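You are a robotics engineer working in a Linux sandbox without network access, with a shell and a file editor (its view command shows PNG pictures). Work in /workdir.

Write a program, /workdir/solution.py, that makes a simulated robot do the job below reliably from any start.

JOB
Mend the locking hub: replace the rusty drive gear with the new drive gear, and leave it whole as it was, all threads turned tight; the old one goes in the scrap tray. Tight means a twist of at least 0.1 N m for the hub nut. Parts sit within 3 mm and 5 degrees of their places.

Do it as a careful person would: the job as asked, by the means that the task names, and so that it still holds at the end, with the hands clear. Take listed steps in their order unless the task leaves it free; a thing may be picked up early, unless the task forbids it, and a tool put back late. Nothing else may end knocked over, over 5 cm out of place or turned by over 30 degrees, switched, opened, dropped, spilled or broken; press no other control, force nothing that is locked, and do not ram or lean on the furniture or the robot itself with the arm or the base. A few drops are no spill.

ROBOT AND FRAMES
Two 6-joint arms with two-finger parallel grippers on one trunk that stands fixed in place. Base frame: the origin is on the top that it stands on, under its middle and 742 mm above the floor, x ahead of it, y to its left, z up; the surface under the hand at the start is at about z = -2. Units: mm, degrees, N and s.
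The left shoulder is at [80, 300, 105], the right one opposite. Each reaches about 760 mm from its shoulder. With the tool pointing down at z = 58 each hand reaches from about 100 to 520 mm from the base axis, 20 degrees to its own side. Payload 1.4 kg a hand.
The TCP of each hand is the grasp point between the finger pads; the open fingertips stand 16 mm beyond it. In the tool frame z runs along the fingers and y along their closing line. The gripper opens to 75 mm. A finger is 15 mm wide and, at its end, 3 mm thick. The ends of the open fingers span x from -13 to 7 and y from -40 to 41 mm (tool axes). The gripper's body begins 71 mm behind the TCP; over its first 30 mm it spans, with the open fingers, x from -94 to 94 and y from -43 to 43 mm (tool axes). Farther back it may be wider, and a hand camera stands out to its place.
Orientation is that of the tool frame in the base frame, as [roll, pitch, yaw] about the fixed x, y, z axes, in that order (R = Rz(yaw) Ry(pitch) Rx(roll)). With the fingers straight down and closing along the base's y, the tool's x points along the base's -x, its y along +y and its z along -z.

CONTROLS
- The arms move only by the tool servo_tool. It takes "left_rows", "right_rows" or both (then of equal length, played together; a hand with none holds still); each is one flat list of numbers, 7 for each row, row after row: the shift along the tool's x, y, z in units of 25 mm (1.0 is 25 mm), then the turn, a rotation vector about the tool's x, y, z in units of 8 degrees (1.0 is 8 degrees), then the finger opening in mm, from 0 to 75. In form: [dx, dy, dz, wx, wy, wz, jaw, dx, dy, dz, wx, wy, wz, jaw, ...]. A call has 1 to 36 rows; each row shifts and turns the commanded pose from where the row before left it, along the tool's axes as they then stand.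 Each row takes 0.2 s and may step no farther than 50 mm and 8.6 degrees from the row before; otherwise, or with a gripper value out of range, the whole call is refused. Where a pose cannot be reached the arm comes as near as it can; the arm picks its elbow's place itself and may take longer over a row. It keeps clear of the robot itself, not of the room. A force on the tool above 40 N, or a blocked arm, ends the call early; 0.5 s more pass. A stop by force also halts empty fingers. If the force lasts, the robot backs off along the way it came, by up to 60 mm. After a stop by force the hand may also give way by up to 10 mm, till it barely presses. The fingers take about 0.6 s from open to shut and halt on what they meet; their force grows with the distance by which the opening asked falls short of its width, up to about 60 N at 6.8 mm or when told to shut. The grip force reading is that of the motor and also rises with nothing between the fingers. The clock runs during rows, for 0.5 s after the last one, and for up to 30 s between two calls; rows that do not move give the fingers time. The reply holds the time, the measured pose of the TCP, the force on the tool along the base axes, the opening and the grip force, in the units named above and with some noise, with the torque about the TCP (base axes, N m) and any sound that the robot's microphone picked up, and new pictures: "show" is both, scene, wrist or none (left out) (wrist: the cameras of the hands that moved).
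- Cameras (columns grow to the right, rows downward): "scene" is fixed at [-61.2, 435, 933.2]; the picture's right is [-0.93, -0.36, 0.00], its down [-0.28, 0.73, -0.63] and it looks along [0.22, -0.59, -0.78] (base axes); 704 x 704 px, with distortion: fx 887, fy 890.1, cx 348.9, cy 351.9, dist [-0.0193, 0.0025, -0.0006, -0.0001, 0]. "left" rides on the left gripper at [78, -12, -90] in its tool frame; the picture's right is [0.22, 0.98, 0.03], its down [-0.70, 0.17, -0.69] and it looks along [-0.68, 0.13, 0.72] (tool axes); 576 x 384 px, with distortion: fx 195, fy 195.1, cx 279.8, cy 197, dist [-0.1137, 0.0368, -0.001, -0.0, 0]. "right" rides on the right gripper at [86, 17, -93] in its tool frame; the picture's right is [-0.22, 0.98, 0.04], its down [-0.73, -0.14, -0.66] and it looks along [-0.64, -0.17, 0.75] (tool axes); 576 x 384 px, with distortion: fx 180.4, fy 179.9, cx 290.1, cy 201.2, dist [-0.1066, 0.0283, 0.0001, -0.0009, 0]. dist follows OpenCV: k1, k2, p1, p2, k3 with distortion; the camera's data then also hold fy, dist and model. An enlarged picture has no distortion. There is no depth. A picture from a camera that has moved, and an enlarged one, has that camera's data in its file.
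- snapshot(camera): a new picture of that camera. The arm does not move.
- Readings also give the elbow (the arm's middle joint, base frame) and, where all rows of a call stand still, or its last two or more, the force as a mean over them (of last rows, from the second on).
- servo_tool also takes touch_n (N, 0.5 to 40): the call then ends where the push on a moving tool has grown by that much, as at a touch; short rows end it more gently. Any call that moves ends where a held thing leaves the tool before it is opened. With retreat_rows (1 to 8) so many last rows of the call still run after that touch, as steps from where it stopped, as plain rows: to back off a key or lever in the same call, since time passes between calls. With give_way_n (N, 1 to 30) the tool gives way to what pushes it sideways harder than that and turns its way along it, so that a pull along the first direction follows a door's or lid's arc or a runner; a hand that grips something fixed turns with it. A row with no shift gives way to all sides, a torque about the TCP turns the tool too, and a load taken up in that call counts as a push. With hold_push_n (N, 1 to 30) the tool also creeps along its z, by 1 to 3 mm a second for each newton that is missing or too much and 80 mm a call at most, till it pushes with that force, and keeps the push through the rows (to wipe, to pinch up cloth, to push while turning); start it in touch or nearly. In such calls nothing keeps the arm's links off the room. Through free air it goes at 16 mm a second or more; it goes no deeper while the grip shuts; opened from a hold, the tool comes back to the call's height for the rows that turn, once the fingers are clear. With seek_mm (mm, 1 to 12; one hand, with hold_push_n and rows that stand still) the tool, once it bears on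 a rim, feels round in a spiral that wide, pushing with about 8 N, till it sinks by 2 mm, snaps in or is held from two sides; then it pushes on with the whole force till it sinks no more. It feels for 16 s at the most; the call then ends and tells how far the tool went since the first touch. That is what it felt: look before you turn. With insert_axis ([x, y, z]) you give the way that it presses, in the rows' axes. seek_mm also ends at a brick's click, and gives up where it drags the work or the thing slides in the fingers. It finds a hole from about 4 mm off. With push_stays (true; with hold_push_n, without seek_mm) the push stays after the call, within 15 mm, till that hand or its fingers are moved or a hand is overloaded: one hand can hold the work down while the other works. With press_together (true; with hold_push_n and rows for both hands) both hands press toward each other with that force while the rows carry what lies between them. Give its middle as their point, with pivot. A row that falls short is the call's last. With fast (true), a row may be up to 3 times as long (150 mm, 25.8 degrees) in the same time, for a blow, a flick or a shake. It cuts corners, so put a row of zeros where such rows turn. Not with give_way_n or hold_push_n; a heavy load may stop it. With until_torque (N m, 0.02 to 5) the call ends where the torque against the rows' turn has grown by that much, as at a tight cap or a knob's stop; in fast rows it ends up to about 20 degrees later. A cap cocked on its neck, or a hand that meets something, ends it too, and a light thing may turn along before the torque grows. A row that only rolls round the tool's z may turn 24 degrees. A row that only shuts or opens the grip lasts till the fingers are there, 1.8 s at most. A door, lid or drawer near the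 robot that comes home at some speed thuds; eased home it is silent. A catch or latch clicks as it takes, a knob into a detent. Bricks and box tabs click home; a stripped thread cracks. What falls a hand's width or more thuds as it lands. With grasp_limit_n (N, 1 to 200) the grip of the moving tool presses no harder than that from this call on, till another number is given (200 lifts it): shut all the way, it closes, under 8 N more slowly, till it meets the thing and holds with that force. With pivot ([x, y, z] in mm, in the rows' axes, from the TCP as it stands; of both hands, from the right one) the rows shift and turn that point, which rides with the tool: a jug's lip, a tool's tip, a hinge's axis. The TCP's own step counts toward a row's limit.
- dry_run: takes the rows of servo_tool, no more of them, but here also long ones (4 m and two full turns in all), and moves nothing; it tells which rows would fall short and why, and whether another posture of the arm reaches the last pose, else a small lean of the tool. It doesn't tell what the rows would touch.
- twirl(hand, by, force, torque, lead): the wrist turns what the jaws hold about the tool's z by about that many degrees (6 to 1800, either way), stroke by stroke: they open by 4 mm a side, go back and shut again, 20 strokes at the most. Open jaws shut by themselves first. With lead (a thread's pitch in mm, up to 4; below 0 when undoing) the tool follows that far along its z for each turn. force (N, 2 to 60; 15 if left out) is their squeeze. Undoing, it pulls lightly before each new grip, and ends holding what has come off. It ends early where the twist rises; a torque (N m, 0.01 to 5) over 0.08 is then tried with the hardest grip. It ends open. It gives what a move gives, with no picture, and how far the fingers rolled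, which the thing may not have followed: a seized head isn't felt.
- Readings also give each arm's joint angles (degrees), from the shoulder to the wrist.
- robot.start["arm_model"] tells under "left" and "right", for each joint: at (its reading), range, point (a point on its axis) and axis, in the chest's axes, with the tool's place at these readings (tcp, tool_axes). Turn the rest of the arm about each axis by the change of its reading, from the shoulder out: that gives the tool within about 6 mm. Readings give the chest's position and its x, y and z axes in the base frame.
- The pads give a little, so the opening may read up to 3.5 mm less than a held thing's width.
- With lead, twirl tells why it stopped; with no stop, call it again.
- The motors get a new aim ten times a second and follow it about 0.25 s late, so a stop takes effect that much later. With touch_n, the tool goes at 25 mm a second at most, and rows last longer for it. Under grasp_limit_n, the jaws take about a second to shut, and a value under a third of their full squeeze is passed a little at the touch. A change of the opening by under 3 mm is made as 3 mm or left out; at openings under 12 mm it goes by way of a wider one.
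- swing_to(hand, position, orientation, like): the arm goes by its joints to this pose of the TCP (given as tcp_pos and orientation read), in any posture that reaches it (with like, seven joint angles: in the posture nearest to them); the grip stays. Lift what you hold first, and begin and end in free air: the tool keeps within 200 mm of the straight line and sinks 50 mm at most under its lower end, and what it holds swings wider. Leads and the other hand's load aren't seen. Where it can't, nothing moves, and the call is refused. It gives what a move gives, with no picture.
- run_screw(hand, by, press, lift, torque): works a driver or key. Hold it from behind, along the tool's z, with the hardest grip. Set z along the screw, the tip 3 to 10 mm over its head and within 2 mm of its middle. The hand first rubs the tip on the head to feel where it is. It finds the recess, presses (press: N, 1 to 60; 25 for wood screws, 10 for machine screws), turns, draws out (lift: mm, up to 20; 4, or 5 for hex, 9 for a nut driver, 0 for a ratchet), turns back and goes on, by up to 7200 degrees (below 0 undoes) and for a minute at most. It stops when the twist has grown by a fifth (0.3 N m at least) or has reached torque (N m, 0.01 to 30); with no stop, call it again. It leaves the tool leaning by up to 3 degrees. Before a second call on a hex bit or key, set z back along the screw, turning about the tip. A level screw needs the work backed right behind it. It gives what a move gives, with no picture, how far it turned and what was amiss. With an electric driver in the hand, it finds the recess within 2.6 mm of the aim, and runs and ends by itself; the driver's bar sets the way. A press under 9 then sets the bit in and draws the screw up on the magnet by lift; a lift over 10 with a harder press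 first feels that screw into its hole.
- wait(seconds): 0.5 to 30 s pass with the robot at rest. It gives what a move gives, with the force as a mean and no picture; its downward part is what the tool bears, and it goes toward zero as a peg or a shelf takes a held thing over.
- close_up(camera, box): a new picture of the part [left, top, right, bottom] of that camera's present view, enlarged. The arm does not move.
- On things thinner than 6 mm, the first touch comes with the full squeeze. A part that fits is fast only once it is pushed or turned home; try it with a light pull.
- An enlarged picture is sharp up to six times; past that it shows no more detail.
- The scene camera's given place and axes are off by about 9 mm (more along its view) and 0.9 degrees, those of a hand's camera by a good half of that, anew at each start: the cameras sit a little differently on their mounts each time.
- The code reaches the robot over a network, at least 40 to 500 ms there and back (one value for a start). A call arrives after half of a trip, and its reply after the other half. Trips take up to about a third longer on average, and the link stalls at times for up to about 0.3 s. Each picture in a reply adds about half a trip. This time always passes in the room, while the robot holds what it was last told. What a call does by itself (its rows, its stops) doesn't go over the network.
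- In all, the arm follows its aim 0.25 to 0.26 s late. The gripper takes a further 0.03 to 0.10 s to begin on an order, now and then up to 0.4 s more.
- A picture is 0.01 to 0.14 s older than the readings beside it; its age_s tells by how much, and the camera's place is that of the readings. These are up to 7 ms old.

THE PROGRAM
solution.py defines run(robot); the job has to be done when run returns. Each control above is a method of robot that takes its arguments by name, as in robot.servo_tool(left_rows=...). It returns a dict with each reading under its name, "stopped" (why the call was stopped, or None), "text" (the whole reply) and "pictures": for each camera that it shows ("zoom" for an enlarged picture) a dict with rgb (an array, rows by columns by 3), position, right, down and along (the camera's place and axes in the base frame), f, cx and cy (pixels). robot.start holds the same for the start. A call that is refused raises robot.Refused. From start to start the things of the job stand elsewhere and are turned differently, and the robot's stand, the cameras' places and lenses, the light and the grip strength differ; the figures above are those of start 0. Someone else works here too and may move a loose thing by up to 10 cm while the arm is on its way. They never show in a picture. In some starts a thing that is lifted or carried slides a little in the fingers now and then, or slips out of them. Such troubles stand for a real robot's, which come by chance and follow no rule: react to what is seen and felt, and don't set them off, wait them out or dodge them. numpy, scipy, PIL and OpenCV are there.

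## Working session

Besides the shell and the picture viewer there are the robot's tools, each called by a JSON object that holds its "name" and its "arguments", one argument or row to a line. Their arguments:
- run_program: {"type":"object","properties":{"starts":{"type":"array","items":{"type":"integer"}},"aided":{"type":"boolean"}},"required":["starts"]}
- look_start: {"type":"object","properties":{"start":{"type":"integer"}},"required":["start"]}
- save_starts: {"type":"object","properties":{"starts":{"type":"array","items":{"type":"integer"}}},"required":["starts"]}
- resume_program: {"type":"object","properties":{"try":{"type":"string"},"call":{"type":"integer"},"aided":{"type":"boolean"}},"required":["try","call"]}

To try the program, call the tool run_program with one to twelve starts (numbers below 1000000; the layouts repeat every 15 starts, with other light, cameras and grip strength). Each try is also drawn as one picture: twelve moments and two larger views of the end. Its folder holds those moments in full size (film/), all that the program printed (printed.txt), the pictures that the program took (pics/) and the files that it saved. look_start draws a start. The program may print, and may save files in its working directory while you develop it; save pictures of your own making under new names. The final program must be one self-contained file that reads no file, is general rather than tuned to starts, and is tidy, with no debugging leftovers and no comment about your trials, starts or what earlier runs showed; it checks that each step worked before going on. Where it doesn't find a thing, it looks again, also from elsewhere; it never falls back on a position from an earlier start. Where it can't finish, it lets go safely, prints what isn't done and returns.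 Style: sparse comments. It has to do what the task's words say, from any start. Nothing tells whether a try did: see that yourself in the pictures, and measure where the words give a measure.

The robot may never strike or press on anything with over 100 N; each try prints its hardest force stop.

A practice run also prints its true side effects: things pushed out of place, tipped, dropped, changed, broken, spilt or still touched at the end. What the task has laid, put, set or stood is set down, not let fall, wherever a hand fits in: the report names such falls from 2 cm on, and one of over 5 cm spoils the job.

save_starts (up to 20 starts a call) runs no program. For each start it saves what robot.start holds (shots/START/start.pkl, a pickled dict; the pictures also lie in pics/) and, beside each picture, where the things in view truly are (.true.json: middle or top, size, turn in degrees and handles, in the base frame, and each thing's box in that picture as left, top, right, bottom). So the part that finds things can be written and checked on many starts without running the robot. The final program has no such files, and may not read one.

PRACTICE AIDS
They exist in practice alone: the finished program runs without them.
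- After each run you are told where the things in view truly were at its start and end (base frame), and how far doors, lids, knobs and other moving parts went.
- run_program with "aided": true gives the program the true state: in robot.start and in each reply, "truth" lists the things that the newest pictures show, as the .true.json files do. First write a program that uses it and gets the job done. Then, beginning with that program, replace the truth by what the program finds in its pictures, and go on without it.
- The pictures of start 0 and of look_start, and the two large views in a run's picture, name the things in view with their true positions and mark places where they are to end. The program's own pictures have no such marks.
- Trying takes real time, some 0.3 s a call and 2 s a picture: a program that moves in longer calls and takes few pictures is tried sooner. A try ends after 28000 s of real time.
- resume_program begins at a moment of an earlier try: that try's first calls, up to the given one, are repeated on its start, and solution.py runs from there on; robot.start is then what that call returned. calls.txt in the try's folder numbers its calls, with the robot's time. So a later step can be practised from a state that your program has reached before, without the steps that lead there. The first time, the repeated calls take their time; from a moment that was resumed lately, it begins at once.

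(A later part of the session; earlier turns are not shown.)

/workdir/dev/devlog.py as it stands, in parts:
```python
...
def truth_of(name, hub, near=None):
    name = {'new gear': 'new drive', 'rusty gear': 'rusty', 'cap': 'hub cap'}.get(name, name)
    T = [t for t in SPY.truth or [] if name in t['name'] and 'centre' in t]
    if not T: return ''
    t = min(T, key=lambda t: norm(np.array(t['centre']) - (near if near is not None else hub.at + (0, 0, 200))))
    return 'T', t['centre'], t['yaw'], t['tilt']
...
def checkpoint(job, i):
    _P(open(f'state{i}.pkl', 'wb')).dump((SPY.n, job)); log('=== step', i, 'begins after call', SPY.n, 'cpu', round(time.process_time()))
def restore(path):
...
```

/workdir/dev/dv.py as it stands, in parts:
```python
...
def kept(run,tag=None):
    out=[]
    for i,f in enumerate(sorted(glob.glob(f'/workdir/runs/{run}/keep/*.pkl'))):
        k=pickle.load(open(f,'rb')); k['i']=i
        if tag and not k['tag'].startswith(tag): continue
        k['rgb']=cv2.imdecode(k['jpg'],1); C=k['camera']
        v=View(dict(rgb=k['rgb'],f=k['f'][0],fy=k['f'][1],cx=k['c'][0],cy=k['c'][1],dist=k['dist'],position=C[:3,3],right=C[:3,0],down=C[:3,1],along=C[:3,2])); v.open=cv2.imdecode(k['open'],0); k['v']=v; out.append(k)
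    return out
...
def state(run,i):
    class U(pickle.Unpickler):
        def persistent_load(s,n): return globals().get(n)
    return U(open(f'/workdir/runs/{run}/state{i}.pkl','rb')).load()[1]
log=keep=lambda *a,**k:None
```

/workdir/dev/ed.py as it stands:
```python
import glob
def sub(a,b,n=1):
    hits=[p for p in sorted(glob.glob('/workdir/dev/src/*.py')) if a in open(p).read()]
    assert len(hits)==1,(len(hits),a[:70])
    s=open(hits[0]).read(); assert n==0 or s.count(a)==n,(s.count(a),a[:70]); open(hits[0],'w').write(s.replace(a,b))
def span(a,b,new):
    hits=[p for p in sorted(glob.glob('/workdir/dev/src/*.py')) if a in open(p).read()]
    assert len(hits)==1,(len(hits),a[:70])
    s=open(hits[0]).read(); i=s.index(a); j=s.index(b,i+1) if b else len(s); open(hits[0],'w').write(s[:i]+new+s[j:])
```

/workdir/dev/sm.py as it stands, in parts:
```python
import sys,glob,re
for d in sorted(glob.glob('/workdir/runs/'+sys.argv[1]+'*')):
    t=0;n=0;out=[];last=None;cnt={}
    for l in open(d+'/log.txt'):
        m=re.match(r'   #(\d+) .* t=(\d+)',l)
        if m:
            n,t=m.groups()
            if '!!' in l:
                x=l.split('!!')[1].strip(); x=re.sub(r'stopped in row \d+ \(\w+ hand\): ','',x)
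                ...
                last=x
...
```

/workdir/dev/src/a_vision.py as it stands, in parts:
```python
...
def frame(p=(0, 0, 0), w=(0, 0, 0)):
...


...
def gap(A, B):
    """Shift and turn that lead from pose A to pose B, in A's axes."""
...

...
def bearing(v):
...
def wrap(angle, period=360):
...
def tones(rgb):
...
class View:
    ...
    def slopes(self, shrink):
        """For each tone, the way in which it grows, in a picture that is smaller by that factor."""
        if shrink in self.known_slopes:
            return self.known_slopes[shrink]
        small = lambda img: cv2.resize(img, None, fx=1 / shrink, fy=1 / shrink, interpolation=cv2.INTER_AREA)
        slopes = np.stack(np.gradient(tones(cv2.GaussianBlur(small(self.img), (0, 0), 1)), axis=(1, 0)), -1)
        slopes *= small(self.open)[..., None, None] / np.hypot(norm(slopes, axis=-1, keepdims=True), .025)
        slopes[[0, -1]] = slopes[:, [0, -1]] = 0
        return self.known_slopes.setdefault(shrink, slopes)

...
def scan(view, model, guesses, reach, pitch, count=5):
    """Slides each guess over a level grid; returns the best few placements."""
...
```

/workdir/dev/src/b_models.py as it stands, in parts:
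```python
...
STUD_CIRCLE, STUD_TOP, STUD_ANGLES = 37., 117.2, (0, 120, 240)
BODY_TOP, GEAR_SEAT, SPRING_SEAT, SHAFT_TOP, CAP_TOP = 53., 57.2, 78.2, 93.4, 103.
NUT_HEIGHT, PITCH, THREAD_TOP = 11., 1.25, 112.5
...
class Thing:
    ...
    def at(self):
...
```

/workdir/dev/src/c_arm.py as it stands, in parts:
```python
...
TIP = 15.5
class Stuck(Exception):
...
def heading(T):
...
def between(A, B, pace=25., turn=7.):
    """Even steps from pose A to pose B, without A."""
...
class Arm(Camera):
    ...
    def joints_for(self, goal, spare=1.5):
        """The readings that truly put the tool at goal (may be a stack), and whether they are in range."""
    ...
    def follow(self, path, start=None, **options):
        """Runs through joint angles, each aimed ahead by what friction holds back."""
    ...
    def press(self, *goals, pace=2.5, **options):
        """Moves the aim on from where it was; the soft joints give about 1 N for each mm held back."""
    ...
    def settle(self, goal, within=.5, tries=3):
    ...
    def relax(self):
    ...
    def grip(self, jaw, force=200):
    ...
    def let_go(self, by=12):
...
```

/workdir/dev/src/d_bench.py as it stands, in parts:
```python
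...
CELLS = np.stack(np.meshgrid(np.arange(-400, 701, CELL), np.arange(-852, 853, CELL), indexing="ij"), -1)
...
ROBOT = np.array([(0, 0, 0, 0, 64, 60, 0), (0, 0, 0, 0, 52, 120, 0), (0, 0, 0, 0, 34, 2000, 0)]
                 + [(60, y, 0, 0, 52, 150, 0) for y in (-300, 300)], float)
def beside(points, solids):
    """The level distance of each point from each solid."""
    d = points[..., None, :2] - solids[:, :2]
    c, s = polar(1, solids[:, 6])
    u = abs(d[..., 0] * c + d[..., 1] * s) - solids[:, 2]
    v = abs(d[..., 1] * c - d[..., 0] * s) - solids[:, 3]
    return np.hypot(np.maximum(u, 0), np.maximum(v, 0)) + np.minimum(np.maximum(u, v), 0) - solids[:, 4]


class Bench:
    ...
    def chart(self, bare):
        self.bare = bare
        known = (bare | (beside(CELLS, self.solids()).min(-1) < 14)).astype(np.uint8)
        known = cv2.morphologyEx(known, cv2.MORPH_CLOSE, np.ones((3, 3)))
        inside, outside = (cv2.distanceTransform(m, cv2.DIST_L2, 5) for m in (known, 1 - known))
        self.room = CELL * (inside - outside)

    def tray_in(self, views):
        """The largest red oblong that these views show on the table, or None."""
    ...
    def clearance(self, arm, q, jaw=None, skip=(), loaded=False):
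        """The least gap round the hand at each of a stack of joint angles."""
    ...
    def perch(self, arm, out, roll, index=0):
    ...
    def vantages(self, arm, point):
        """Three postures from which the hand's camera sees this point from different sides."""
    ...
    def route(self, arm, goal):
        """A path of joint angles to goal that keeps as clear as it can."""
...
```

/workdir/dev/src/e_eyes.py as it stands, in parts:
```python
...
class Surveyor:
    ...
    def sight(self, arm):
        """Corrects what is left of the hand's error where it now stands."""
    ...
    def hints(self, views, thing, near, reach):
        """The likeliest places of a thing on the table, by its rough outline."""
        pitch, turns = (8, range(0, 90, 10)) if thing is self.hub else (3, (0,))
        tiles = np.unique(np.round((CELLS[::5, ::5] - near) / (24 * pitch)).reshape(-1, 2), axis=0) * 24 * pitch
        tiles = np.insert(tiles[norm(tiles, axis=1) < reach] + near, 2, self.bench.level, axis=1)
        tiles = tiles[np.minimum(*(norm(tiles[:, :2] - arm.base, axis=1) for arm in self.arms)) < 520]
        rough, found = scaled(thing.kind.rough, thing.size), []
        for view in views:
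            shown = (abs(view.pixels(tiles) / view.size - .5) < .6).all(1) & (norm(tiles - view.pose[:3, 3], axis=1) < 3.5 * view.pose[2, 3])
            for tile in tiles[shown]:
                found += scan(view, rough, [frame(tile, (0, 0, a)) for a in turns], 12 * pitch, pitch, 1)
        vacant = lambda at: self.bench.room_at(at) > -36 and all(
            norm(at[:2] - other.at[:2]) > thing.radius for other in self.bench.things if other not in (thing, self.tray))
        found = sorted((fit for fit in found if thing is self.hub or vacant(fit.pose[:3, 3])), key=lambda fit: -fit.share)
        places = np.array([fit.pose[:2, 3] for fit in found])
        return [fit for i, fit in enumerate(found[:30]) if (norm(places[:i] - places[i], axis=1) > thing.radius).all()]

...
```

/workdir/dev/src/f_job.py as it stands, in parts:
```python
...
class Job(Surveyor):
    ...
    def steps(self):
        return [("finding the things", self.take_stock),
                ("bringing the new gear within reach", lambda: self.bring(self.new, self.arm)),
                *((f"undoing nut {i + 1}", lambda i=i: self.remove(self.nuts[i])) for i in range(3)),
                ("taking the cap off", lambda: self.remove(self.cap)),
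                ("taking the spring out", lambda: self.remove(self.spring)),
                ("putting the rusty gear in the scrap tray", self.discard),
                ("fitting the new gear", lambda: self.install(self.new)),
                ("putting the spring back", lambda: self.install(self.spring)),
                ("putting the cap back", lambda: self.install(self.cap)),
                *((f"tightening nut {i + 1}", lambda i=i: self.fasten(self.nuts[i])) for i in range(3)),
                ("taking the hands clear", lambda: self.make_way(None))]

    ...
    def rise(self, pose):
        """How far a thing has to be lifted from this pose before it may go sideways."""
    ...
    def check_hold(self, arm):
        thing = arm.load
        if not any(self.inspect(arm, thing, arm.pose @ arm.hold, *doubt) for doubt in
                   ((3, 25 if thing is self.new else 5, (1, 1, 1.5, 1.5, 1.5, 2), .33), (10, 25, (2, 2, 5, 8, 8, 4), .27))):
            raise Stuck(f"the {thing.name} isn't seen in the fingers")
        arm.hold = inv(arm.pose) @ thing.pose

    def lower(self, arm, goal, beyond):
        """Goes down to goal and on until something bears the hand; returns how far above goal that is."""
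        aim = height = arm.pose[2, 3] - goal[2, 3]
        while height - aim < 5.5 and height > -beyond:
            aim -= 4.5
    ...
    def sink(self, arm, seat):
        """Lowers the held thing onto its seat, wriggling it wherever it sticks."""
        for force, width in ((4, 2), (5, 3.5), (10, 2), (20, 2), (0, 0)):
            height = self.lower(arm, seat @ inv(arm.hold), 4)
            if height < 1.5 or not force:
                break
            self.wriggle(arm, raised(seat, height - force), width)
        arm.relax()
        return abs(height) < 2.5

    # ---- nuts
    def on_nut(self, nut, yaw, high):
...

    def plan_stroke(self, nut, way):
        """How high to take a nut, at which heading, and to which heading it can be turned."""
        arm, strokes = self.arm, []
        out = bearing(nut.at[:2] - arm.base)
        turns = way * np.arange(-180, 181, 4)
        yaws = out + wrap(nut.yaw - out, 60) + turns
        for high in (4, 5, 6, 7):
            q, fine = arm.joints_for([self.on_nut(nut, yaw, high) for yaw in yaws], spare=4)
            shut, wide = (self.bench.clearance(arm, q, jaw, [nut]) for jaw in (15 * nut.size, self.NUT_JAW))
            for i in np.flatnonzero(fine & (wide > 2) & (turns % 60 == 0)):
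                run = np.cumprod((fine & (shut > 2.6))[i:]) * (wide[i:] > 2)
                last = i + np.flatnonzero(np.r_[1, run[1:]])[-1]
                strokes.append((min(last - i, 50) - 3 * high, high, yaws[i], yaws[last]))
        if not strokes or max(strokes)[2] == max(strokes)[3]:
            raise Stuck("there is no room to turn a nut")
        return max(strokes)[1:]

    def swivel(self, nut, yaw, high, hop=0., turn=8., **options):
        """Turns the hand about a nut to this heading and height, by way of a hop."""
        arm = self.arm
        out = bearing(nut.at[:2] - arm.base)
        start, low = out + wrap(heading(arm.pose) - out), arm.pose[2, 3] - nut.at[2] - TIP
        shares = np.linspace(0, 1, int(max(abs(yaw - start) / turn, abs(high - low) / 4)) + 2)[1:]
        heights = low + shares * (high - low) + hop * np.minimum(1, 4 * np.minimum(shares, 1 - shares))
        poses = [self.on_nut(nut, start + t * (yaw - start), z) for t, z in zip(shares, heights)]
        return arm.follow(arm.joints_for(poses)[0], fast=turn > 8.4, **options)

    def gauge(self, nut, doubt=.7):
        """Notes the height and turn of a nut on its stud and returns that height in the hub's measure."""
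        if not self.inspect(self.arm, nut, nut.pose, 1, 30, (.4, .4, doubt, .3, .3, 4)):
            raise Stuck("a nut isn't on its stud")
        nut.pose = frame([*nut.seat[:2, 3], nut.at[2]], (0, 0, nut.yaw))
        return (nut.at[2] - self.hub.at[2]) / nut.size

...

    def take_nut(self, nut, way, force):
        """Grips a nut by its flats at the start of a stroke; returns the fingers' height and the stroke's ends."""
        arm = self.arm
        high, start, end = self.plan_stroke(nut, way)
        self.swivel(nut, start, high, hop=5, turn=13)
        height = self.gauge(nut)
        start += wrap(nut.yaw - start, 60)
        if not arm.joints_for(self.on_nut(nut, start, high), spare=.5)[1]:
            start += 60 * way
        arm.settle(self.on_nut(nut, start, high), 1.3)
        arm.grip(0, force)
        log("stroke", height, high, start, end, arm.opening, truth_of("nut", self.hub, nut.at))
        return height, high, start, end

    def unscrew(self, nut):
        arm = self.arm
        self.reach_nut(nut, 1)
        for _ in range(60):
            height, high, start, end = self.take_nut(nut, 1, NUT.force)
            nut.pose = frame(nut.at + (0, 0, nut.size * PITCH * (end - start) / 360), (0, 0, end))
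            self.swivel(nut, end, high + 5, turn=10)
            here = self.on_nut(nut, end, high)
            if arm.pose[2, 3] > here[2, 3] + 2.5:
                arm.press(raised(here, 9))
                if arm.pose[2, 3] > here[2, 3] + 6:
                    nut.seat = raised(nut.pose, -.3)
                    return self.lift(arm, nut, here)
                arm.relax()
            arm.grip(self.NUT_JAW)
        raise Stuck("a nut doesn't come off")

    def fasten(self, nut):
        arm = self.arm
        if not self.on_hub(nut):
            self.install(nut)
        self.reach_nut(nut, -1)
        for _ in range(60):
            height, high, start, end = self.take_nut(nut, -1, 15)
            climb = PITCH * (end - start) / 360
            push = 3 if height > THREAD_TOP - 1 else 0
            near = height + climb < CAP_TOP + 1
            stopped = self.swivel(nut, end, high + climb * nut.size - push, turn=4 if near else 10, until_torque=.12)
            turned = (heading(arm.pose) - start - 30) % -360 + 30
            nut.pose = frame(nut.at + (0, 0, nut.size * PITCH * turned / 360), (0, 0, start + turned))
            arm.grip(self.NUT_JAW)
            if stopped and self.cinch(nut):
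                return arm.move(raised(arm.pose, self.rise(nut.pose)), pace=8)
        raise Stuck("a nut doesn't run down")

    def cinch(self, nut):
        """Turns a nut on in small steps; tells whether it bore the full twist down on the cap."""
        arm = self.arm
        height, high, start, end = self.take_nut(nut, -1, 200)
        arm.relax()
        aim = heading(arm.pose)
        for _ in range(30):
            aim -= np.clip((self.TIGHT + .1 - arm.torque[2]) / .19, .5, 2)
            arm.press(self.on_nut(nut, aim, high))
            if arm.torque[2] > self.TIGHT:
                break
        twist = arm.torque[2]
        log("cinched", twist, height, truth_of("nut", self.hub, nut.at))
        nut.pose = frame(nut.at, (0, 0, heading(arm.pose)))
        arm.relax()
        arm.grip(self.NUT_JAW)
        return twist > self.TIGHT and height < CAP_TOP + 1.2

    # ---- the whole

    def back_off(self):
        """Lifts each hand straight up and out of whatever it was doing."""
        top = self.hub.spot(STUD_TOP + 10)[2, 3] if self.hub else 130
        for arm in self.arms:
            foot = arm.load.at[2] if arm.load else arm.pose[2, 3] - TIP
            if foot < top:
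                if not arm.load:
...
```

```bash
cd /workdir/dev; cat > e1.py <<'EOF'
from ed import *
sub("53., 57.2, 78.2","53., 54.8, 78.2")
sub("        return abs(height) < 2.5\n","        return -4 < height < 2.5\n")
span("    def plan_stroke","    def gauge",'''    def plan_stroke(self, nut, way):
        """How high to take a nut, at which heading, and to which heading it can be turned."""
        arm, strokes = self.arm, []
        out = bearing(nut.at[:2] - arm.base)
        turns = way * np.arange(-180, 181, 4)
        yaws = out + wrap(nut.yaw - out, 60) + turns
        for high in (4, 5, 6, 7):
            q, fine = arm.joints_for([self.on_nut(nut, yaw, high) for yaw in yaws], spare=4)
            shut, wide = (self.bench.clearance(arm, q, jaw, [nut, self.hub]) for jaw in (15 * nut.size, self.NUT_JAW))
            for margin, cost in ((2, 0), (.7, 32)):
                for i in np.flatnonzero(fine & (wide > margin) & (turns % 60 == 0)):
                    run = np.cumprod((fine & (shut > margin + .6))[i:]) * (wide[i:] > margin)
                    if run[3:].any():
                        count = np.flatnonzero(run)[-1]
                        strokes.append((min(count, 50) - 3 * high - cost, high, yaws[i], yaws[i + count]))
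        if not strokes:
            raise Stuck("there is no room to turn a nut")
        return max(strokes)[1:]

    def swivel(self, nut, yaw, high, turn, first=(), **options):
        """Turns the hand about a nut to this heading and height, after the first poses."""
        arm = self.arm
        out, pose = bearing(nut.at[:2] - arm.base), [arm.pose, *first][-1]
        start, low = out + wrap(heading(pose) - out), pose[2, 3] - nut.at[2] - TIP
        shares = np.linspace(0, 1, int(abs(yaw - start) / turn) + 2)[1:]
        poses = [self.on_nut(nut, start + t * (yaw - start), low + t * (high - low)) for t in shares]
        return arm.follow(arm.joints_for([*first, *poses])[0], fast=turn > 8.4, **options)

''')
span("    def take_nut","    def unscrew",'''    def take_nut(self, nut, way, force):
        """Grips a nut by its flats at the start of a stroke; returns its height, the fingers' and the stroke's ends."""
        arm, clear = self.arm, self.rise(nut.pose) + 4
        for _ in range(3):
            high, start, end = self.plan_stroke(nut, way)
            self.swivel(nut, start, clear, 16, between(arm.pose, self.on_nut(nut, heading(arm.pose), clear), 6))
            height = self.gauge(nut)
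            start += wrap(nut.yaw - start, 60)
            if not arm.joints_for(self.on_nut(nut, start, high), spare=.5)[1] or way * (end - start) < 10:
                high, start, end = self.plan_stroke(nut, way)
                self.swivel(nut, start, clear, 16)
            arm.settle(self.on_nut(nut, start, clear - 4), 1.5, 1)
            arm.settle(self.on_nut(nut, start, high), 1.3)
            arm.grip(0, force)
            log("stroke", height, high, start, end, arm.opening, gap(self.on_nut(nut, start, high), arm.pose), truth_of("nut", self.hub, nut.at))
            if 10 < arm.opening / nut.size < 16:
                return height, high, start, end
            arm.grip(self.NUT_JAW)
            self.back_off()
            self.sight(arm)
        raise Stuck("the fingers miss a nut")

''')
sub("self.swivel(nut, end, high + 5, turn=10)","self.swivel(nut, end, high + 5, 10)")
sub("turn=4 if near else 10,","4 if near else 10,")
sub("near = height + climb < CAP_TOP + 1\n","near = height + climb < CAP_TOP + 2\n")
span("        aim = heading(arm.pose)\n        for _ in range(30)","    # ---- the whole",'''        aim, twists = heading(arm.pose), [0.]
        while np.mean(twists[-2:]) < self.TIGHT and len(twists) < 45:
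            aim -= np.clip((self.TIGHT + .17 - twists[-1]) / .19, .3, 2)
            arm.press(self.on_nut(nut, aim, high))
            twists.append(arm.torque[2])
        log("cinched", np.array(twists[-3:]), len(twists), height, wrap(heading(arm.pose) - start), truth_of("nut", self.hub, nut.at))
        nut.pose = frame(nut.at, (0, 0, heading(arm.pose)))
        arm.relax()
        arm.grip(self.NUT_JAW)
        return np.mean(twists[-2:]) >= self.TIGHT and height < CAP_TOP + 2.5

''')
sub('''for i in range(3)),
                ("taking the hands''','''for i in (0, 1, 2, 0, 1)),
                ("taking the hands''')
sub('''            for tile in tiles[shown]:
                found += scan(view, rough, [frame(tile, (0, 0, a)) for a in turns], 12 * pitch, pitch, 1)
''','''            for tile in tiles[shown]:
                found += scan(view, rough, [frame(tile, (0, 0, a)) for a in turns], 12 * pitch, pitch, 1)
            view.known_slopes.clear()
''')
sub('''    """The level distance of each point from each solid."""
    d = points[..., None, :2] - solids[:, :2]
''','''    """The level distance of each point from each solid."""
    solids = solids.astype(np.float32)
    d = points[..., None, :2].astype(np.float32) - solids[:, :2]
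''')
sub('''        known = (bare | (beside(CELLS, self.solids()).min(-1) < 14)).astype(np.uint8)
''','''        solids = self.solids()
        known = (bare | [beside(row, solids).min(-1) < 14 for row in CELLS]).astype(np.uint8)
''')
sub('''        arm.hold = inv(arm.pose) @ thing.pose

    def lower''','''        arm.hold = inv(arm.pose) @ thing.pose
        if (inv(arm.hold) @ (0, 0, TIP, 1))[2] > thing.height + 1:
            arm.let_go()
            raise Stuck(f"the {thing.name} stayed behind")

    def lower''')
EOF
python3 e1.py; sed -i "s/'cpu', round(time.process_time()))/'cpu', round(time.process_time()), 'rss', __import__('resource').getrusage(0).ru_maxrss\/\/1024)/" devlog.py
cat > m1.py <<'EOF'
from dv import *
import resource
R=lambda t:print(t,resource.getrusage(0).ru_maxrss//1024,round(time.process_time(),1))
R('import')
J=state('027_start2',1); V=[k['v'] for k in kept('027_start2','look')]; R('views')
b=J.bench; s=sum(map(b.votes,V)); R('votes'); b.chart(s>0); R('chart'); b.tray_in(V); R('tray'); J.hints(V,J.new,(100,0),900); R('hints')
J.plan_stroke(J.nuts[0],1); R('stroke'); b.route(J.arm,b.perch(J.arm,-70,90)); R('route'); b.vantages(J.arm,J.hub.at); R('vant')
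print(beside(CELLS[0],ROBOT).dtype)
for r in ('027_start9','027_start3','027_start6','027_start10'):
    J=state(r,2); print(r,[np.round(J.plan_stroke(n,w)) for n in J.nuts for w in (1,-1)])
EOF
python3 m1.py
```

```text
import 95 0.3
views 170 0.4
votes 212 1.0
chart 212 1.1
tray 218 2.0
hints 303 8.3
stroke 303 8.5Traceback (most recent call last):
  File "/workdir/dev/m1.py", line 7, in <module>
    J.plan_stroke(J.nuts[0],1); R('stroke'); b.route(J.arm,b.perch(J.arm,-70,90)); R('route'); b.vantages(J.arm,J.hub.at); R('vant')
                                             ~~~~~~~^^^^^^^^^^^^^^^^^^^^^^^^^^^^^
  File "/workdir/dev/src/d_bench.py", line 146, in route
    raise Stuck("there is no clear way for the hand")
dv.Stuck: there is no clear way for the hand
```

```bash
cd /workdir/dev; cat > e1.py <<'EOF'
from ed import *
span("        slopes = np.stack(np.gradient(","        slopes[[0, -1]]",'''        du, dv = np.gradient(tones(cv2.GaussianBlur(small(self.img), (0, 0), 1)), axis=(1, 0))
        gain = small(self.open)[..., None] / np.sqrt(du * du + dv * dv + .025 ** 2)
        slopes = np.stack([(d * gain).astype(np.float16) for d in (du, dv)], -1)
''')
sub("if arm.pose[2, 3] > here[2, 3] + 6:","if arm.pose[2, 3] > here[2, 3] + 6 and arm.opening > 9:")
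EOF
python3 e1.py; sed -i 's/b.perch(J.arm,-70,90)/b.perch(J.arm,-30,90)/' m1.py; python3 m1.py; ./mk None 99; rm -rf /workdir/runs/0{0,1}*/pics /workdir/runs/02[0-7]*/pics; du -sh /workdir/runs
```

```text
import 95 0.4
views 172 0.5
votes 213 1.1
chart 213 1.2
tray 217 2.2
hints 274 8.7
stroke 274 8.8
route 274 8.8
vant 274 8.9
float32
027_start9 [array([  4., -55., 173.]), array([  4., 125., -71.]), array([  7., -55., 189.]), array([  7., 185., -55.]), array([  7., -55., 181.]), array([  7., 125., -67.])]
027_start3 [array([  4., -49., 183.]), array([  4., 131., -57.]), array([  4.,  71., 151.]), array([  4., 131.,  39.]), array([  5., -49., 191.]), array([  5., 191., -53.])]
027_start6 [array([  4., -68.,  12.]), array([  4.,  -8., -80.]), array([  4., -68., -12.]), array([   4.,  -68., -120.]), array([   7., -188.,   56.]), array([   7.,   52., -192.])]
027_start10 [array([  4., -73.,  11.]), array([  4., -13., -89.]), array([   4., -193.,   -9.]), array([   4.,  -13., -193.]), array([   7., -133.,   55.]), array([   7.,   47., -189.])]
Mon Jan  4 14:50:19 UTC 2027
2.9G	/workdir/runs
```

{"name": "run_program", "arguments": {
  "starts": [16,19,20,23,26,27,28,29,24,21],
  "aided": true
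}}

```text
start 16: the program ran to its end; ended at 1016 s after 677 calls; force stops 0; side effects: none; picture: runs/028_start16/film.png
truly, at the start (base frame, mm): new drive gear middle [203.0, -135.0, 6.0], turned 111.0 degrees; hub cap middle [134.0, 50.0, 86.0], turned 82.0 degrees; hub nut middle [105.0, 54.0, 109.0], turned 142.0 degrees; hub nut middle [156.0, 14.0, 107.0], turned 82.0 degrees; hub nut middle [165.0, 78.0, 108.0], turned -47.0 degrees; scrap top [250.0, 434.0, -1.0], turned 105.0 degrees; scrap tray middle [250.0, 434.0, 9.0], turned 105.0 degrees
truly, at the end (base frame, mm): new drive gear middle [203.0, -135.0, 6.0], turned 111.0 degrees; hub cap middle [133.0, 50.0, 86.0], turned 82.0 degrees; hub nut middle [276.0, 190.0, 1.0], turned -176.0 degrees; hub nut middle [303.0, 263.0, 1.0], turned -98.0 degrees; hub nut middle [210.0, 167.0, 1.0], turned 58.0 degrees; scrap top [250.0, 434.0, -1.0], turned 105.0 degrees; washer rest middle [9.0, -175.0, 8.0], turned 32.0 degrees; leaflet middle [-168.0, 43.0, 123.0], turned 88.0 degrees; scrap tray middle [250.0, 434.0, 9.0], turned 105.0 degrees
undoing nut 3 each_nut
    return self.gauge(nut, 1.5)
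           ~~~~~~~~~~^^^^^^^^^^
  File "solution.py", line 1472, in gauge
    raise Stuck("a nut isn't on its stud")
<run_path>.Stuck: a nut isn't on its stud

start 19: the program ran to its end; ended at 299 s after 146 calls; force stops 0; side effects: none; picture: runs/028_start19/film.png
truly, at the start (base frame, mm): new drive gear middle [145.0, 40.0, 7.0], turned -103.0 degrees; hub cap middle [153.0, -127.0, 92.0], turned -95.0 degrees; hub nut middle [184.0, -130.0, 118.0], turned -153.0 degrees; hub nut middle [128.0, -90.0, 116.0], turned 78.0 degrees; hub nut middle [121.0, -159.0, 115.0], turned -95.0 degrees; scrap top [117.0, -516.0, 0.0], turned -86.0 degrees; leaflet middle [435.0, -210.0, 136.0], turned -93.0 degrees; brake cleaner can middle [557.0, 425.0, 96.0], turned -106.0 degrees; brake cleaner can cap middle [557.0, 425.0, 189.0], turned -106.0 degrees; scrap tray middle [117.0, -516.0, 10.0], turned -86.0 degrees; washer rest middle [273.0, 19.0, 10.0], turned -118.0 degrees; wheel studs box middle [429.0, -666.0, 21.0], turned -86.0 degrees; oxygen sensor box middle [791.0, 308.0, 25.0], turned 13.0 degrees
truly, at the end (base frame, mm): new drive gear middle [145.0, 40.0, 7.0], turned -103.0 degrees; hub cap middle [153.0, -127.0, 92.0], turned -95.0 degrees; hub nut middle [184.0, -130.0, 118.0], turned -153.0 degrees; hub nut middle [128.0, -90.0, 116.0], turned 78.0 degrees; hub nut middle [121.0, -159.0, 115.0], turned -95.0 degrees; scrap top [117.0, -516.0, 0.0], turned -86.0 degrees; scrap tray middle [117.0, -516.0, 10.0], turned -86.0 degrees; leaflet middle [435.0, -210.0, 136.0], turned -93.0 degrees; brake cleaner can cap middle [557.0, 425.0, 189.0], turned -106.0 degrees; brake cleaner can middle [557.0, 425.0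, 96.0], turned -106.0 degrees; washer rest middle [273.0, 19.0, 10.0], turned -118.0 degrees
finding the things ~~~~~~~^^^^^^^^^^^^^^^^^^^^^^^^^^^^^^^^^^^^^^^^^^^^^^^
  File "solution.py", line 729, in move
    raise Stuck("a place is out of the arm's reach")
<run_path>.Stuck: a place is out of the arm's reach

start 20: the program ran to its end; ended at 901 s after 557 calls; force stops 0; side effects: lh nut0 is still touched; picture: runs/028_start20/film.png
truly, at the start (base frame, mm): new drive gear middle [146.0, 47.0, 0.0], turned -63.0 degrees; hub cap middle [183.0, -156.0, 76.0], turned -88.0 degrees; hub nut middle [211.0, -155.0, 98.0], turned -167.0 degrees; hub nut middle [156.0, -126.0, 99.0], turned 77.0 degrees; hub nut middle [158.0, -188.0, 97.0], turned -88.0 degrees; scrap top [288.0, -534.0, -6.0], turned -51.0 degrees; brake cleaner can middle [563.0, 375.0, 96.0], turned -51.0 degrees; brake cleaner can cap middle [563.0, 375.0, 195.0], turned -51.0 degrees; leaflet middle [478.0, -140.0, 130.0], turned -91.0 degrees; scrap tray middle [288.0, -534.0, 5.0], turned -51.0 degrees; washer rest middle [280.0, 38.0, 2.0], turned -117.0 degrees; oxygen sensor box middle [742.0, 426.0, 19.0], turned 100.0 degrees
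truly, at the end (base frame, mm): new drive gear middle [175.0, -157.0, 57.0], turned -178.0 degrees; hub cap middle [183.0, -156.0, 76.0], turned -88.0 degrees; hub nut middle [293.0, -297.0, 118.0], turned 149.0 degrees; hub nut middle [277.0, -356.0, -4.0], turned -105.0 degrees; hub nut middle [228.0, -401.0, -4.0], turned 120.0 degrees; rusty drive gear middle [259.0, -545.0, 5.0], turned -109.0 degrees; scrap top [288.0, -534.0, -6.0], turned -51.0 degrees; leaflet middle [478.0, -140.0, 130.0], turned -91.0 degrees; scrap tray middle [288.0, -534.0, 5.0], turned -51.0 degrees; brake cleaner can middle [563.0, 375.0, 96.0], turned -51.0 degrees; washer rest middle [280.0, 38.0, 2.0], turned -117.0 degrees
tightening nut 1 ^^^^^^^^^^^^^^^^^^^^^^^^^^^^^^^^^^^^^^^^^^^^^^^^^^^
  File "solution.py", line 921, in route
    raise Stuck("there is no clear way for the hand")
<run_path>.Stuck: there is no clear way for the hand

start 23: the program ran to its end; ended at 530 s after 279 calls; force stops 0; side effects: none; picture: runs/028_start23/film.png
truly, at the start (base frame, mm): new drive gear middle [-17.0, 118.0, 1.0], turned -81.0 degrees; hub cap middle [192.0, -42.0, 74.0], turned -78.0 degrees; hub nut middle [218.0, -36.0, 96.0], turned -144.0 degrees; hub nut middle [161.0, -18.0, 96.0], turned -6.0 degrees; hub nut middle [173.0, -76.0, 97.0], turned -97.0 degrees; washer rest middle [275.0, 204.0, 3.0], turned 148.0 degrees; brake cleaner can middle [476.0, 548.0, 93.0], turned -84.0 degrees; scrap tray middle [194.0, -428.0, 5.0], turned -91.0 degrees; brake cleaner can cap middle [476.0, 548.0, 189.0], turned -84.0 degrees; leaflet middle [490.0, 26.0, 124.0], turned -92.0 degrees; wheel studs box middle [676.0, -455.0, 18.0], turned -55.0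 degrees
truly, at the end (base frame, mm): new drive gear middle [319.0, 25.0, 1.0], turned 112.0 degrees; hub cap middle [192.0, -42.0, 74.0], turned -78.0 degrees; hub nut middle [290.0, -182.0, -4.0], turned 57.0 degrees; hub nut middle [321.0, -23.0, -2.0], turned -117.0 degrees; hub nut middle [173.0, -76.0, 97.0], turned -97.0 degrees; scrap top [194.0, -428.0, -5.0], turned -91.0 degrees; washer rest middle [275.0, 204.0, 3.0], turned 148.0 degrees; brake cleaner can middle [476.0, 548.0, 93.0], turned -84.0 degrees; scrap tray middle [194.0, -428.0, 5.0], turned -91.0 degrees; leaflet middle [490.0, 26.0, 124.0], turned -92.0 degrees
undoing nut 2     self.pick(arm, thing)
    ~~~~~~~~~^^^^^^^^^^^^
  File "solution.py", line 1212, in pick
    raise Stuck(f"the hand can't get at the {thing.name}")
<run_path>.Stuck: the hand can't get at the nut

start 26: the program ran to its end; ended at 925 s after 553 calls; force stops 0; side effects: lh nut0 is still touched; picture: runs/028_start26/film.png
truly, at the start (base frame, mm): new drive gear middle [234.0, 269.0, 4.0], turned -85.0 degrees; hub cap middle [199.0, 136.0, 77.0], turned -99.0 degrees; hub nut middle [226.0, 132.0, 98.0], turned -142.0 degrees; hub nut middle [179.0, 170.0, 97.0], turned -99.0 degrees; hub nut middle [170.0, 111.0, 99.0], turned 58.0 degrees; scrap top [135.0, -133.0, -2.0], turned -110.0 degrees; washer rest middle [322.0, 268.0, 6.0], turned -73.0 degrees; wheel studs box middle [484.0, -395.0, 18.0], turned -66.0 degrees; leaflet middle [469.0, 136.0, 128.0], turned -101.0 degrees; headlamp bulb box middle [667.0, -396.0, 51.0], turned 118.0 degrees; scrap tray middle [135.0, -133.0, 9.0], turned -110.0 degrees; headlamp bulb box middle [695.0, -536.0, 51.0], turned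 80.0 degrees; brake cleaner can middle [692.0, 583.0, 100.0], turned -131.0 degrees; brake cleaner can cap middle [692.0, 583.0, 200.0], turned -131.0 degrees
truly, at the end (base frame, mm): bronze washer middle [192.0, 138.0, 47.0], turned -101.0 degrees; hub cap middle [200.0, 137.0, 77.0], turned -99.0 degrees; hub nut middle [306.0, 357.0, 122.0], turned -136.0 degrees; hub nut middle [277.0, 429.0, -1.0], turned -179.0 degrees; hub nut middle [231.0, 490.0, -1.0], turned -101.0 degrees; rusty drive gear middle [105.0, -127.0, 8.0], turned -145.0 degrees; scrap top [135.0, -133.0, -2.0], turned -110.0 degrees; washer rest middle [322.0, 268.0, 6.0], turned -73.0 degrees; leaflet middle [469.0, 136.0, 128.0], turned -101.0 degrees; wheel studs box middle [484.0, -395.0, 18.0], turned -66.0 degrees; scrap tray middle [135.0, -133.0, 9.0], turned -110.0 degrees
tightening nut 1 ^^^^^^^^^^^^^^^^^^^^^^^^^^^^^^^^^^^^^^^^^^^^^^^^^^^
  File "solution.py", line 921, in route
    raise Stuck("there is no clear way for the hand")
<run_path>.Stuck: there is no clear way for the hand

start 27: the program ran to its end; ended at 985 s after 637 calls; force stops 0; side effects: lh nut0 is still touched; picture: runs/028_start27/film.png
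truly, at the start (base frame, mm): new drive gear middle [144.0, -31.0, 7.0], turned -80.0 degrees; hub cap middle [176.0, -166.0, 81.0], turned -92.0 degrees; hub nut middle [204.0, -166.0, 103.0], turned 63.0 degrees; hub nut middle [152.0, -134.0, 103.0], turned 150.0 degrees; hub nut middle [150.0, -195.0, 102.0], turned -92.0 degrees; scrap top [82.0, -515.0, 1.0], turned -102.0 degrees; brake cleaner can middle [533.0, 327.0, 102.0], turned -132.0 degrees; leaflet middle [457.0, -288.0, 135.0], turned -83.0 degrees; brake cleaner can cap middle [533.0, 327.0, 202.0], turned -132.0 degrees; washer rest middle [295.0, 60.0, 9.0], turned 99.0 degrees; scrap tray middle [82.0, -515.0, 11.0], turned -102.0 degrees; oxygen sensor box middle [774.0, 320.0, 29.0], turned 84.0 degrees
truly, at the end (base frame, mm): new drive gear middle [168.0, -165.0, 63.0], turned -122.0 degrees; hub cap middle [177.0, -166.0, 81.0], turned -92.0 degrees; hub nut middle [280.0, -407.0, 123.0], turned -116.0 degrees; hub nut middle [290.0, -347.0, 2.0], turned 98.0 degrees; hub nut middle [243.0, -466.0, 2.0], turned 108.0 degrees; rusty drive gear middle [42.0, -515.0, 11.0], turned -154.0 degrees; scrap top [82.0, -515.0, 1.0], turned -102.0 degrees; leaflet middle [457.0, -288.0, 135.0], turned -83.0 degrees; scrap tray middle [82.0, -515.0, 11.0], turned -102.0 degrees; brake cleaner can cap middle [533.0, 327.0, 202.0], turned -132.0 degrees; brake cleaner can middle [533.0, 327.0, 102.0], turned -132.0 degrees; washer rest middle [295.0, 60.0, 9.0], turned 99.0 degrees; wheel studs box middle [527.0, -712.0, 21.0], turned -157.0 degrees
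tightening nut 1 ^^^^^^^^^^^^^^^^^^^^^^^^^^^^^^^^^^^^^^^^^^^^^^^^^^^
  File "solution.py", line 921, in route
    raise Stuck("there is no clear way for the hand")
<run_path>.Stuck: there is no clear way for the hand

start 28: the program ran to its end; ended at 1080 s after 544 calls; force stops 0; side effects: lh nut0 is still touched; picture: runs/028_start28/film.png
truly, at the start (base frame, mm): new drive gear middle [137.0, 112.0, 10.0], turned -106.0 degrees; hub cap middle [191.0, -122.0, 84.0], turned -86.0 degrees; hub nut middle [218.0, -120.0, 106.0], turned -108.0 degrees; hub nut middle [164.0, -93.0, 106.0], turned -47.0 degrees; hub nut middle [168.0, -154.0, 104.0], turned -86.0 degrees; scrap top [239.0, -365.0, 4.0], turned -73.0 degrees; leaflet middle [491.0, -197.0, 125.0], turned -77.0 degrees; scrap tray middle [239.0, -365.0, 14.0], turned -73.0 degrees; brake cleaner can middle [495.0, 495.0, 104.0], turned -132.0 degrees; brake cleaner can cap middle [495.0, 495.0, 203.0], turned -132.0 degrees; washer rest middle [290.0, 43.0, 12.0], turned 90.0 degrees; wheel studs box middle [585.0, -587.0, 25.0], turned -53.0 degrees; oxygen sensor box middle [739.0, 476.0, 30.0], turned 32.0 degrees
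truly, at the end (base frame, mm): new drive gear middle [183.0, -123.0, 66.0], turned -176.0 degrees; hub cap middle [191.0, -122.0, 84.0], turned -86.0 degrees; hub nut middle [224.0, -493.0, 127.0], turned 100.0 degrees; hub nut middle [164.0, -526.0, 5.0], turned 143.0 degrees; hub nut middle [349.0, -231.0, 5.0], turned -176.0 degrees; rusty drive gear middle [261.0, -362.0, 14.0], turned -77.0 degrees; scrap top [239.0, -365.0, 4.0], turned -73.0 degrees; scrap tray middle [239.0, -365.0, 14.0], turned -73.0 degrees; brake cleaner can middle [495.0, 495.0, 104.0], turned -132.0 degrees; washer rest middle [290.0, 43.0, 12.0], turned 90.0 degrees; wheel studs box middle [585.0, -587.0, 25.0], turned -53.0 degrees; leaflet middle [491.0, -197.0, 125.0], turned -77.0 degrees
tightening nut 1 ^^^^^^^^^^^^^^^^^^^^^^^^^^^^^^^^^^^^^^^^^^^^^^^^^^^
  File "solution.py", line 921, in route
    raise Stuck("there is no clear way for the hand")
<run_path>.Stuck: there is no clear way for the hand

start 29: the program ran to its end; ended at 2174 s after 1072 calls; force stops 0; side effects: none; picture: runs/028_start29/film.png
truly, at the start (base frame, mm): new drive gear middle [157.0, 144.0, 4.0], turned -131.0 degrees; hub cap middle [163.0, -86.0, 82.0], turned -104.0 degrees; hub nut middle [190.0, -93.0, 104.0], turned -159.0 degrees; hub nut middle [145.0, -49.0, 105.0], turned 10.0 degrees; hub nut middle [129.0, -110.0, 105.0], turned 101.0 degrees; scrap top [129.0, -507.0, -2.0], turned -83.0 degrees; scrap tray middle [129.0, -507.0, 8.0], turned -83.0 degrees; washer rest middle [351.0, 109.0, 6.0], turned 106.0 degrees; wheel studs box middle [370.0, -658.0, 17.0], turned -68.0 degrees; brake cleaner can middle [669.0, 315.0, 87.0], turned -140.0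 degrees; leaflet middle [417.0, -189.0, 131.0], turned -108.0 degrees; headlamp bulb box middle [630.0, -635.0, 46.0], turned 53.0 degrees
truly, at the end (base frame, mm): new drive gear middle [155.0, -84.0, 63.0], turned 166.0 degrees; hub cap middle [163.0, -85.0, 82.0], turned -105.0 degrees; hub nut middle [145.0, -49.0, 103.0], turned -169.0 degrees; hub nut middle [129.0, -110.0, 103.0], turned -104.0 degrees; rusty drive gear middle [142.0, -502.0, 8.0], turned 110.0 degrees; scrap top [129.0, -507.0, -2.0], turned -83.0 degrees; scrap tray middle [129.0, -507.0, 8.0], turned -83.0 degrees; leaflet middle [417.0, -189.0, 131.0], turned -108.0 degrees; washer rest middle [351.0, 109.0, 6.0], turned 106.0 degrees; wheel studs box middle [370.0, -658.0, 17.0], turned -68.0 degrees; brake cleaner can middle [669.0, 315.0, 87.0], turned -140.0 degrees

start 24: the program ran to its end; ended at 1075 s after 625 calls; force stops 0; side effects: lh nut0 is still touched; picture: runs/028_start24/film.png
truly, at the start (base frame, mm): new drive gear middle [133.0, -9.0, 2.0], turned -100.0 degrees; hub cap middle [190.0, -121.0, 76.0], turned -87.0 degrees; hub nut middle [216.0, -120.0, 98.0], turned -147.0 degrees; hub nut middle [163.0, -93.0, 96.0], turned -87.0 degrees; hub nut middle [166.0, -153.0, 97.0], turned -124.0 degrees; scrap top [274.0, -542.0, -3.0], turned -124.0 degrees; leaflet middle [481.0, -166.0, 123.0], turned -78.0 degrees; brake cleaner can middle [564.0, 396.0, 98.0], turned -29.0 degrees; brake cleaner can cap middle [564.0, 396.0, 198.0], turned -29.0 degrees; washer rest middle [279.0, 115.0, 4.0], turned -109.0 degrees; scrap tray middle [274.0, -542.0, 7.0], turned -124.0 degrees; wheel studs box middle [613.0, -656.0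, 16.0], turned -100.0 degrees
truly, at the end (base frame, mm): new drive gear middle [182.0, -122.0, 58.0], turned -177.0 degrees; hub cap middle [189.0, -122.0, 76.0], turned -87.0 degrees; hub nut middle [313.0, -256.0, 115.0], turned 39.0 degrees; hub nut middle [316.0, -325.0, -2.0], turned -37.0 degrees; hub nut middle [293.0, -410.0, -2.0], turned -117.0 degrees; rusty drive gear middle [254.0, -527.0, 7.0], turned -111.0 degrees; scrap top [274.0, -542.0, -3.0], turned -124.0 degrees; leaflet middle [481.0, -166.0, 123.0], turned -78.0 degrees; scrap tray middle [274.0, -542.0, 7.0], turned -124.0 degrees; brake cleaner can middle [564.0, 396.0, 98.0], turned -29.0 degrees; washer rest middle [279.0, 115.0, 4.0], turned -109.0 degrees
tightening nut 1 ^^^^^^^^^^^^^^^^^^^^^^^^^^^^^^^^^^^^^^^^^^^^^^^^^^^
  File "solution.py", line 921, in route
    raise Stuck("there is no clear way for the hand")
<run_path>.Stuck: there is no clear way for the hand

start 21: the program ran to its end; ended at 2354 s after 1528 calls; force stops 0; side effects: the hand isn't clear of lh nut0; picture: runs/028_start21/film.png
truly, at the start (base frame, mm): new drive gear middle [263.0, -11.0, 9.0], turned 129.0 degrees; hub cap middle [96.0, 95.0, 87.0], turned 82.0 degrees; hub nut middle [68.0, 100.0, 110.0], turned -45.0 degrees; hub nut middle [118.0, 60.0, 108.0], turned 82.0 degrees; hub nut middle [127.0, 123.0, 108.0], turned 82.0 degrees; scrap top [227.0, 474.0, 3.0], turned 138.0 degrees; scrap tray middle [227.0, 474.0, 13.0], turned 138.0 degrees
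truly, at the end (base frame, mm): return spring middle [104.0, 94.0, 86.0], turned 82.0 degrees; hub cap middle [96.0, 95.0, 87.0], turned 81.0 degrees; hub nut middle [68.0, 100.0, 108.0], turned 19.0 degrees; hub nut middle [127.0, 123.0, 108.0], turned -38.0 degrees; rusty drive gear middle [232.0, 486.0, 13.0], turned -131.0 degrees; scrap top [227.0, 474.0, 3.0], turned 138.0 degrees; washer rest middle [-55.0, -113.0, 11.0], turned 67.0 degrees; leaflet middle [-201.0, 21.0, 123.0], turned 71.0 degrees; scrap tray middle [227.0, 474.0, 13.0], turned 138.0 degrees
tightening nut 2 ^^^^^^^^^^^^^^^^^^^^^^^^^^^^^^^^^^^^^^^^^^^^^^^^^^^
  File "solution.py", line 921, in route
    raise Stuck("there is no clear way for the hand")
<run_path>.Stuck: there is no clear way for the hand
```

```bash
cd /workdir/dev; python3 sm.py 028 | sed 's/the torque grew by the amoun/T/g' | cut -c1-700; cd ../runs; grep -v '^   #' 028_start19/log.txt | cut -c1-160 | head -30
```

```text
028_start16 S0@0 S1@118 S2@118 S3@534 S4@796 [#663 heard: thudheard: thud] <#664 a nut isn't on its stud 17 ['remove', 'unscrew', 'ta> <#668 a nut isn't on its stud 18 ['remove', 'unscrew', 're> <#674 a nut isn't on its stud 18 ['remove', 'unscrew', 're>
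028_start19 S0@0 <#52 there is no clear way for the hand 17 ['survey', 'ca> [#102 right hand out of reach, app] [#107 left hand out of reach, appr] [#137 right hand out of reach, app] <#145 the scrap tray wasn't found 9 ['find_tray']> <#145 a place is out of the arm's reach 11 ['survey', 'mov>
028_start20 S0@0 S1@118 S2@118 S3@270 S4@416 S5@596 S6@640 S7@673 S8@710 S9@769 S10@812 S11@879 <#554 there is no clear way for the hand 21 ['fasten', 'in> <#556 there is no clear way for the hand 21 ['fasten', 'in> <#557 there is no clear way for the hand 21 ['fasten', 'in>
028_start21 S0@0 S1@142 S2@142 S3@443 S4@710 [#479 the held thing left the tool] <#479 stopped in row 14 (left hand): the held thing left t> S5@935 S6@970 S7@1006 S8@1052 S9@1108 S10@1164 S11@1224 [#1125 T] S12@1746 [#1344 T] S13@2079 [#1476 T] S14@2320 [#1509 T] S15@2349 <#1524 there is no clear way for the hand 21 ['fasten', 're> <#1526 there is no clear way for the hand 21 ['fasten', 're> <#1528 there is no clear way for the hand 21 ['fasten', 're>
028_start23 S0@0 S1@116 S2@176 S3@344 [#262 the held thing left the toolheard: thud] <#262 the nut slipped out of the fingers 24 ['remove', 'pa> <#277 the hand can't get at the nut 12 ['remove', 'pick']> <#277 the hand can't get at the nut 12 ['remove', 'pick']>
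028_start24 S0@0 S1@123 S2@123 S3@305 S4@536 S5@735 S6@776 S7@809 S8@858 S9@936 S10@984 S11@1052 <#622 there is no clear way for the hand 21 ['fasten', 'in> <#624 there is no clear way for the hand 21 ['fasten', 'in> <#625 there is no clear way for the hand 21 ['fasten', 'in>
028_start26 S0@0 S1@116 S2@116 S3@275 [#164 the held thing left the tool] <#164 stopped in row 1 (left hand): the held thing left th> S4@454 S5@587 S6@628 S7@656 S8@697 S9@792 S10@841 S11@903 <#551 there is no clear way for the hand 21 ['fasten', 'in> <#553 there is no clear way for the hand 21 ['fasten', 'in> <#553 there is no clear way for the hand 21 ['fasten', 'in>
028_start27 S0@0 S1@115 S2@115 S3@287 S4@456 S5@694 S6@727 S7@760 S8@802 S9@858 S10@903 S11@964 <#634 there is no clear way for the hand 21 ['fasten', 'in> <#636 there is no clear way for the hand 21 ['fasten', 'in> <#637 there is no clear way for the hand 21 ['fasten', 'in>
028_start28 S0@0 S1@137 S2@137 S3@324 S4@501 S5@707 S6@745 S7@792 S8@842 S9@913 S10@978 S11@1056 <#542 there is no clear way for the hand 21 ['fasten', 'in> <#544 there is no clear way for the hand 21 ['fasten', 'in> <#544 there is no clear way for the hand 21 ['fasten', 'in>
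028_start29 S0@0 S1@161 S2@214 S3@375 S4@558 S5@728 S6@779 S7@828 S8@884 S9@972 S10@1036 S11@1139 [#668 T] S12@1418 [#827 T] S13@1732 [#977 T] S14@2029 [#1031 T] S15@2133 [#1057 T] S16@2166 S17@2173
=== step 0 begins after call 0 cpu 0 rss 129
fingers 0.23 [-4.82 -3.2  -5.67 -0.16 -0.01  0.03]
behold right 0.68 0.85 [  5.01  30.84  13.51   1.96  -0.39 -89.58]
refit [ 146.22 -133.23    1.72] -9.54 103.5 1.31
fingers 0.19 [-7.84 -8.34  4.46  0.24 -0.07  0.25]
behold right 0.86 0.84 [ 5.41 -5.27 11.3  -0.17 -0.46  0.34]
refit [ 149.09 -117.    -19.41] -7.66 112.0 7.41
fingers 0.83 [ 0.81 -9.28 -0.24 -0.22  0.19 -0.06]
behold right 0.87 0.87 [ 6.27  1.3  -3.99  0.11 -0.03 -0.7 ]
refit [ 141.51 -128.33    0.51] -5.54 106.8 4.91
fingers 0.13 [ 2.58 -3.04 11.05 -0.05  0.11 -0.59]
behold right 0.89 0.87 [ 4.23 -2.4  11.23  0.1   0.21 -0.37]
refit [ 140.27 -131.27   29.07] -12.05 105.8 12.32
fingers 0.78 [-2.39  5.83  7.32  0.27  0.01 -0.53]
behold left 0.78 0.74 [ -5.68   2.02 -17.31  -2.04   3.06   8.86]
refit [ 128.53 -121.91   24.89] -7.29 105.5 13.58
fingers 0.67 [-2.47  5.84  7.13  0.47 -0.24 -0.29]
behold left 0.81 0.77 [ 2.42 -3.45  2.37 -0.92 -0.25  0.11]
refit [ 129.34 -122.61   24.32] -7.64 105.6 14.24
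TROUBLE there is no clear way for the hand 17 ['survey', 'calibrate', 'go', 'route']
fingers 0.21 [-12.77  -0.48   1.78  -0.32  -0.1    0.29]
behold right 0.21 0.21 [ 8.79 34.28  0.5   1.15 -0.84  3.63]
fingers 0.79 [ 1.1  -9.4  -0.74 -0.34 -0.03 -0.36]
behold right 0.51 0.42 [ 3.12 36.73 25.36 -0.58  0.04  2.54]
refit [ 168.99 -125.95    4.88] 29.66 72.6 925.81
fingers 0.68 [ 1.17 -9.43 -0.69 -0.42  0.04 -0.46]
behold right 0.14 0.15 [ 30.91   9.26   1.3    2.48  -0.15 -11.88]
fingers 0.62 [ 1.15 -9.37 -0.72 -0.41  0.06 -0.44]
behold right 0.89 0.88 [  8.39   5.02  16.61  -1.83  -1.72 -19.55]
refit [240.67 -67.73  60.41] 21.55 55.7 941.5
```

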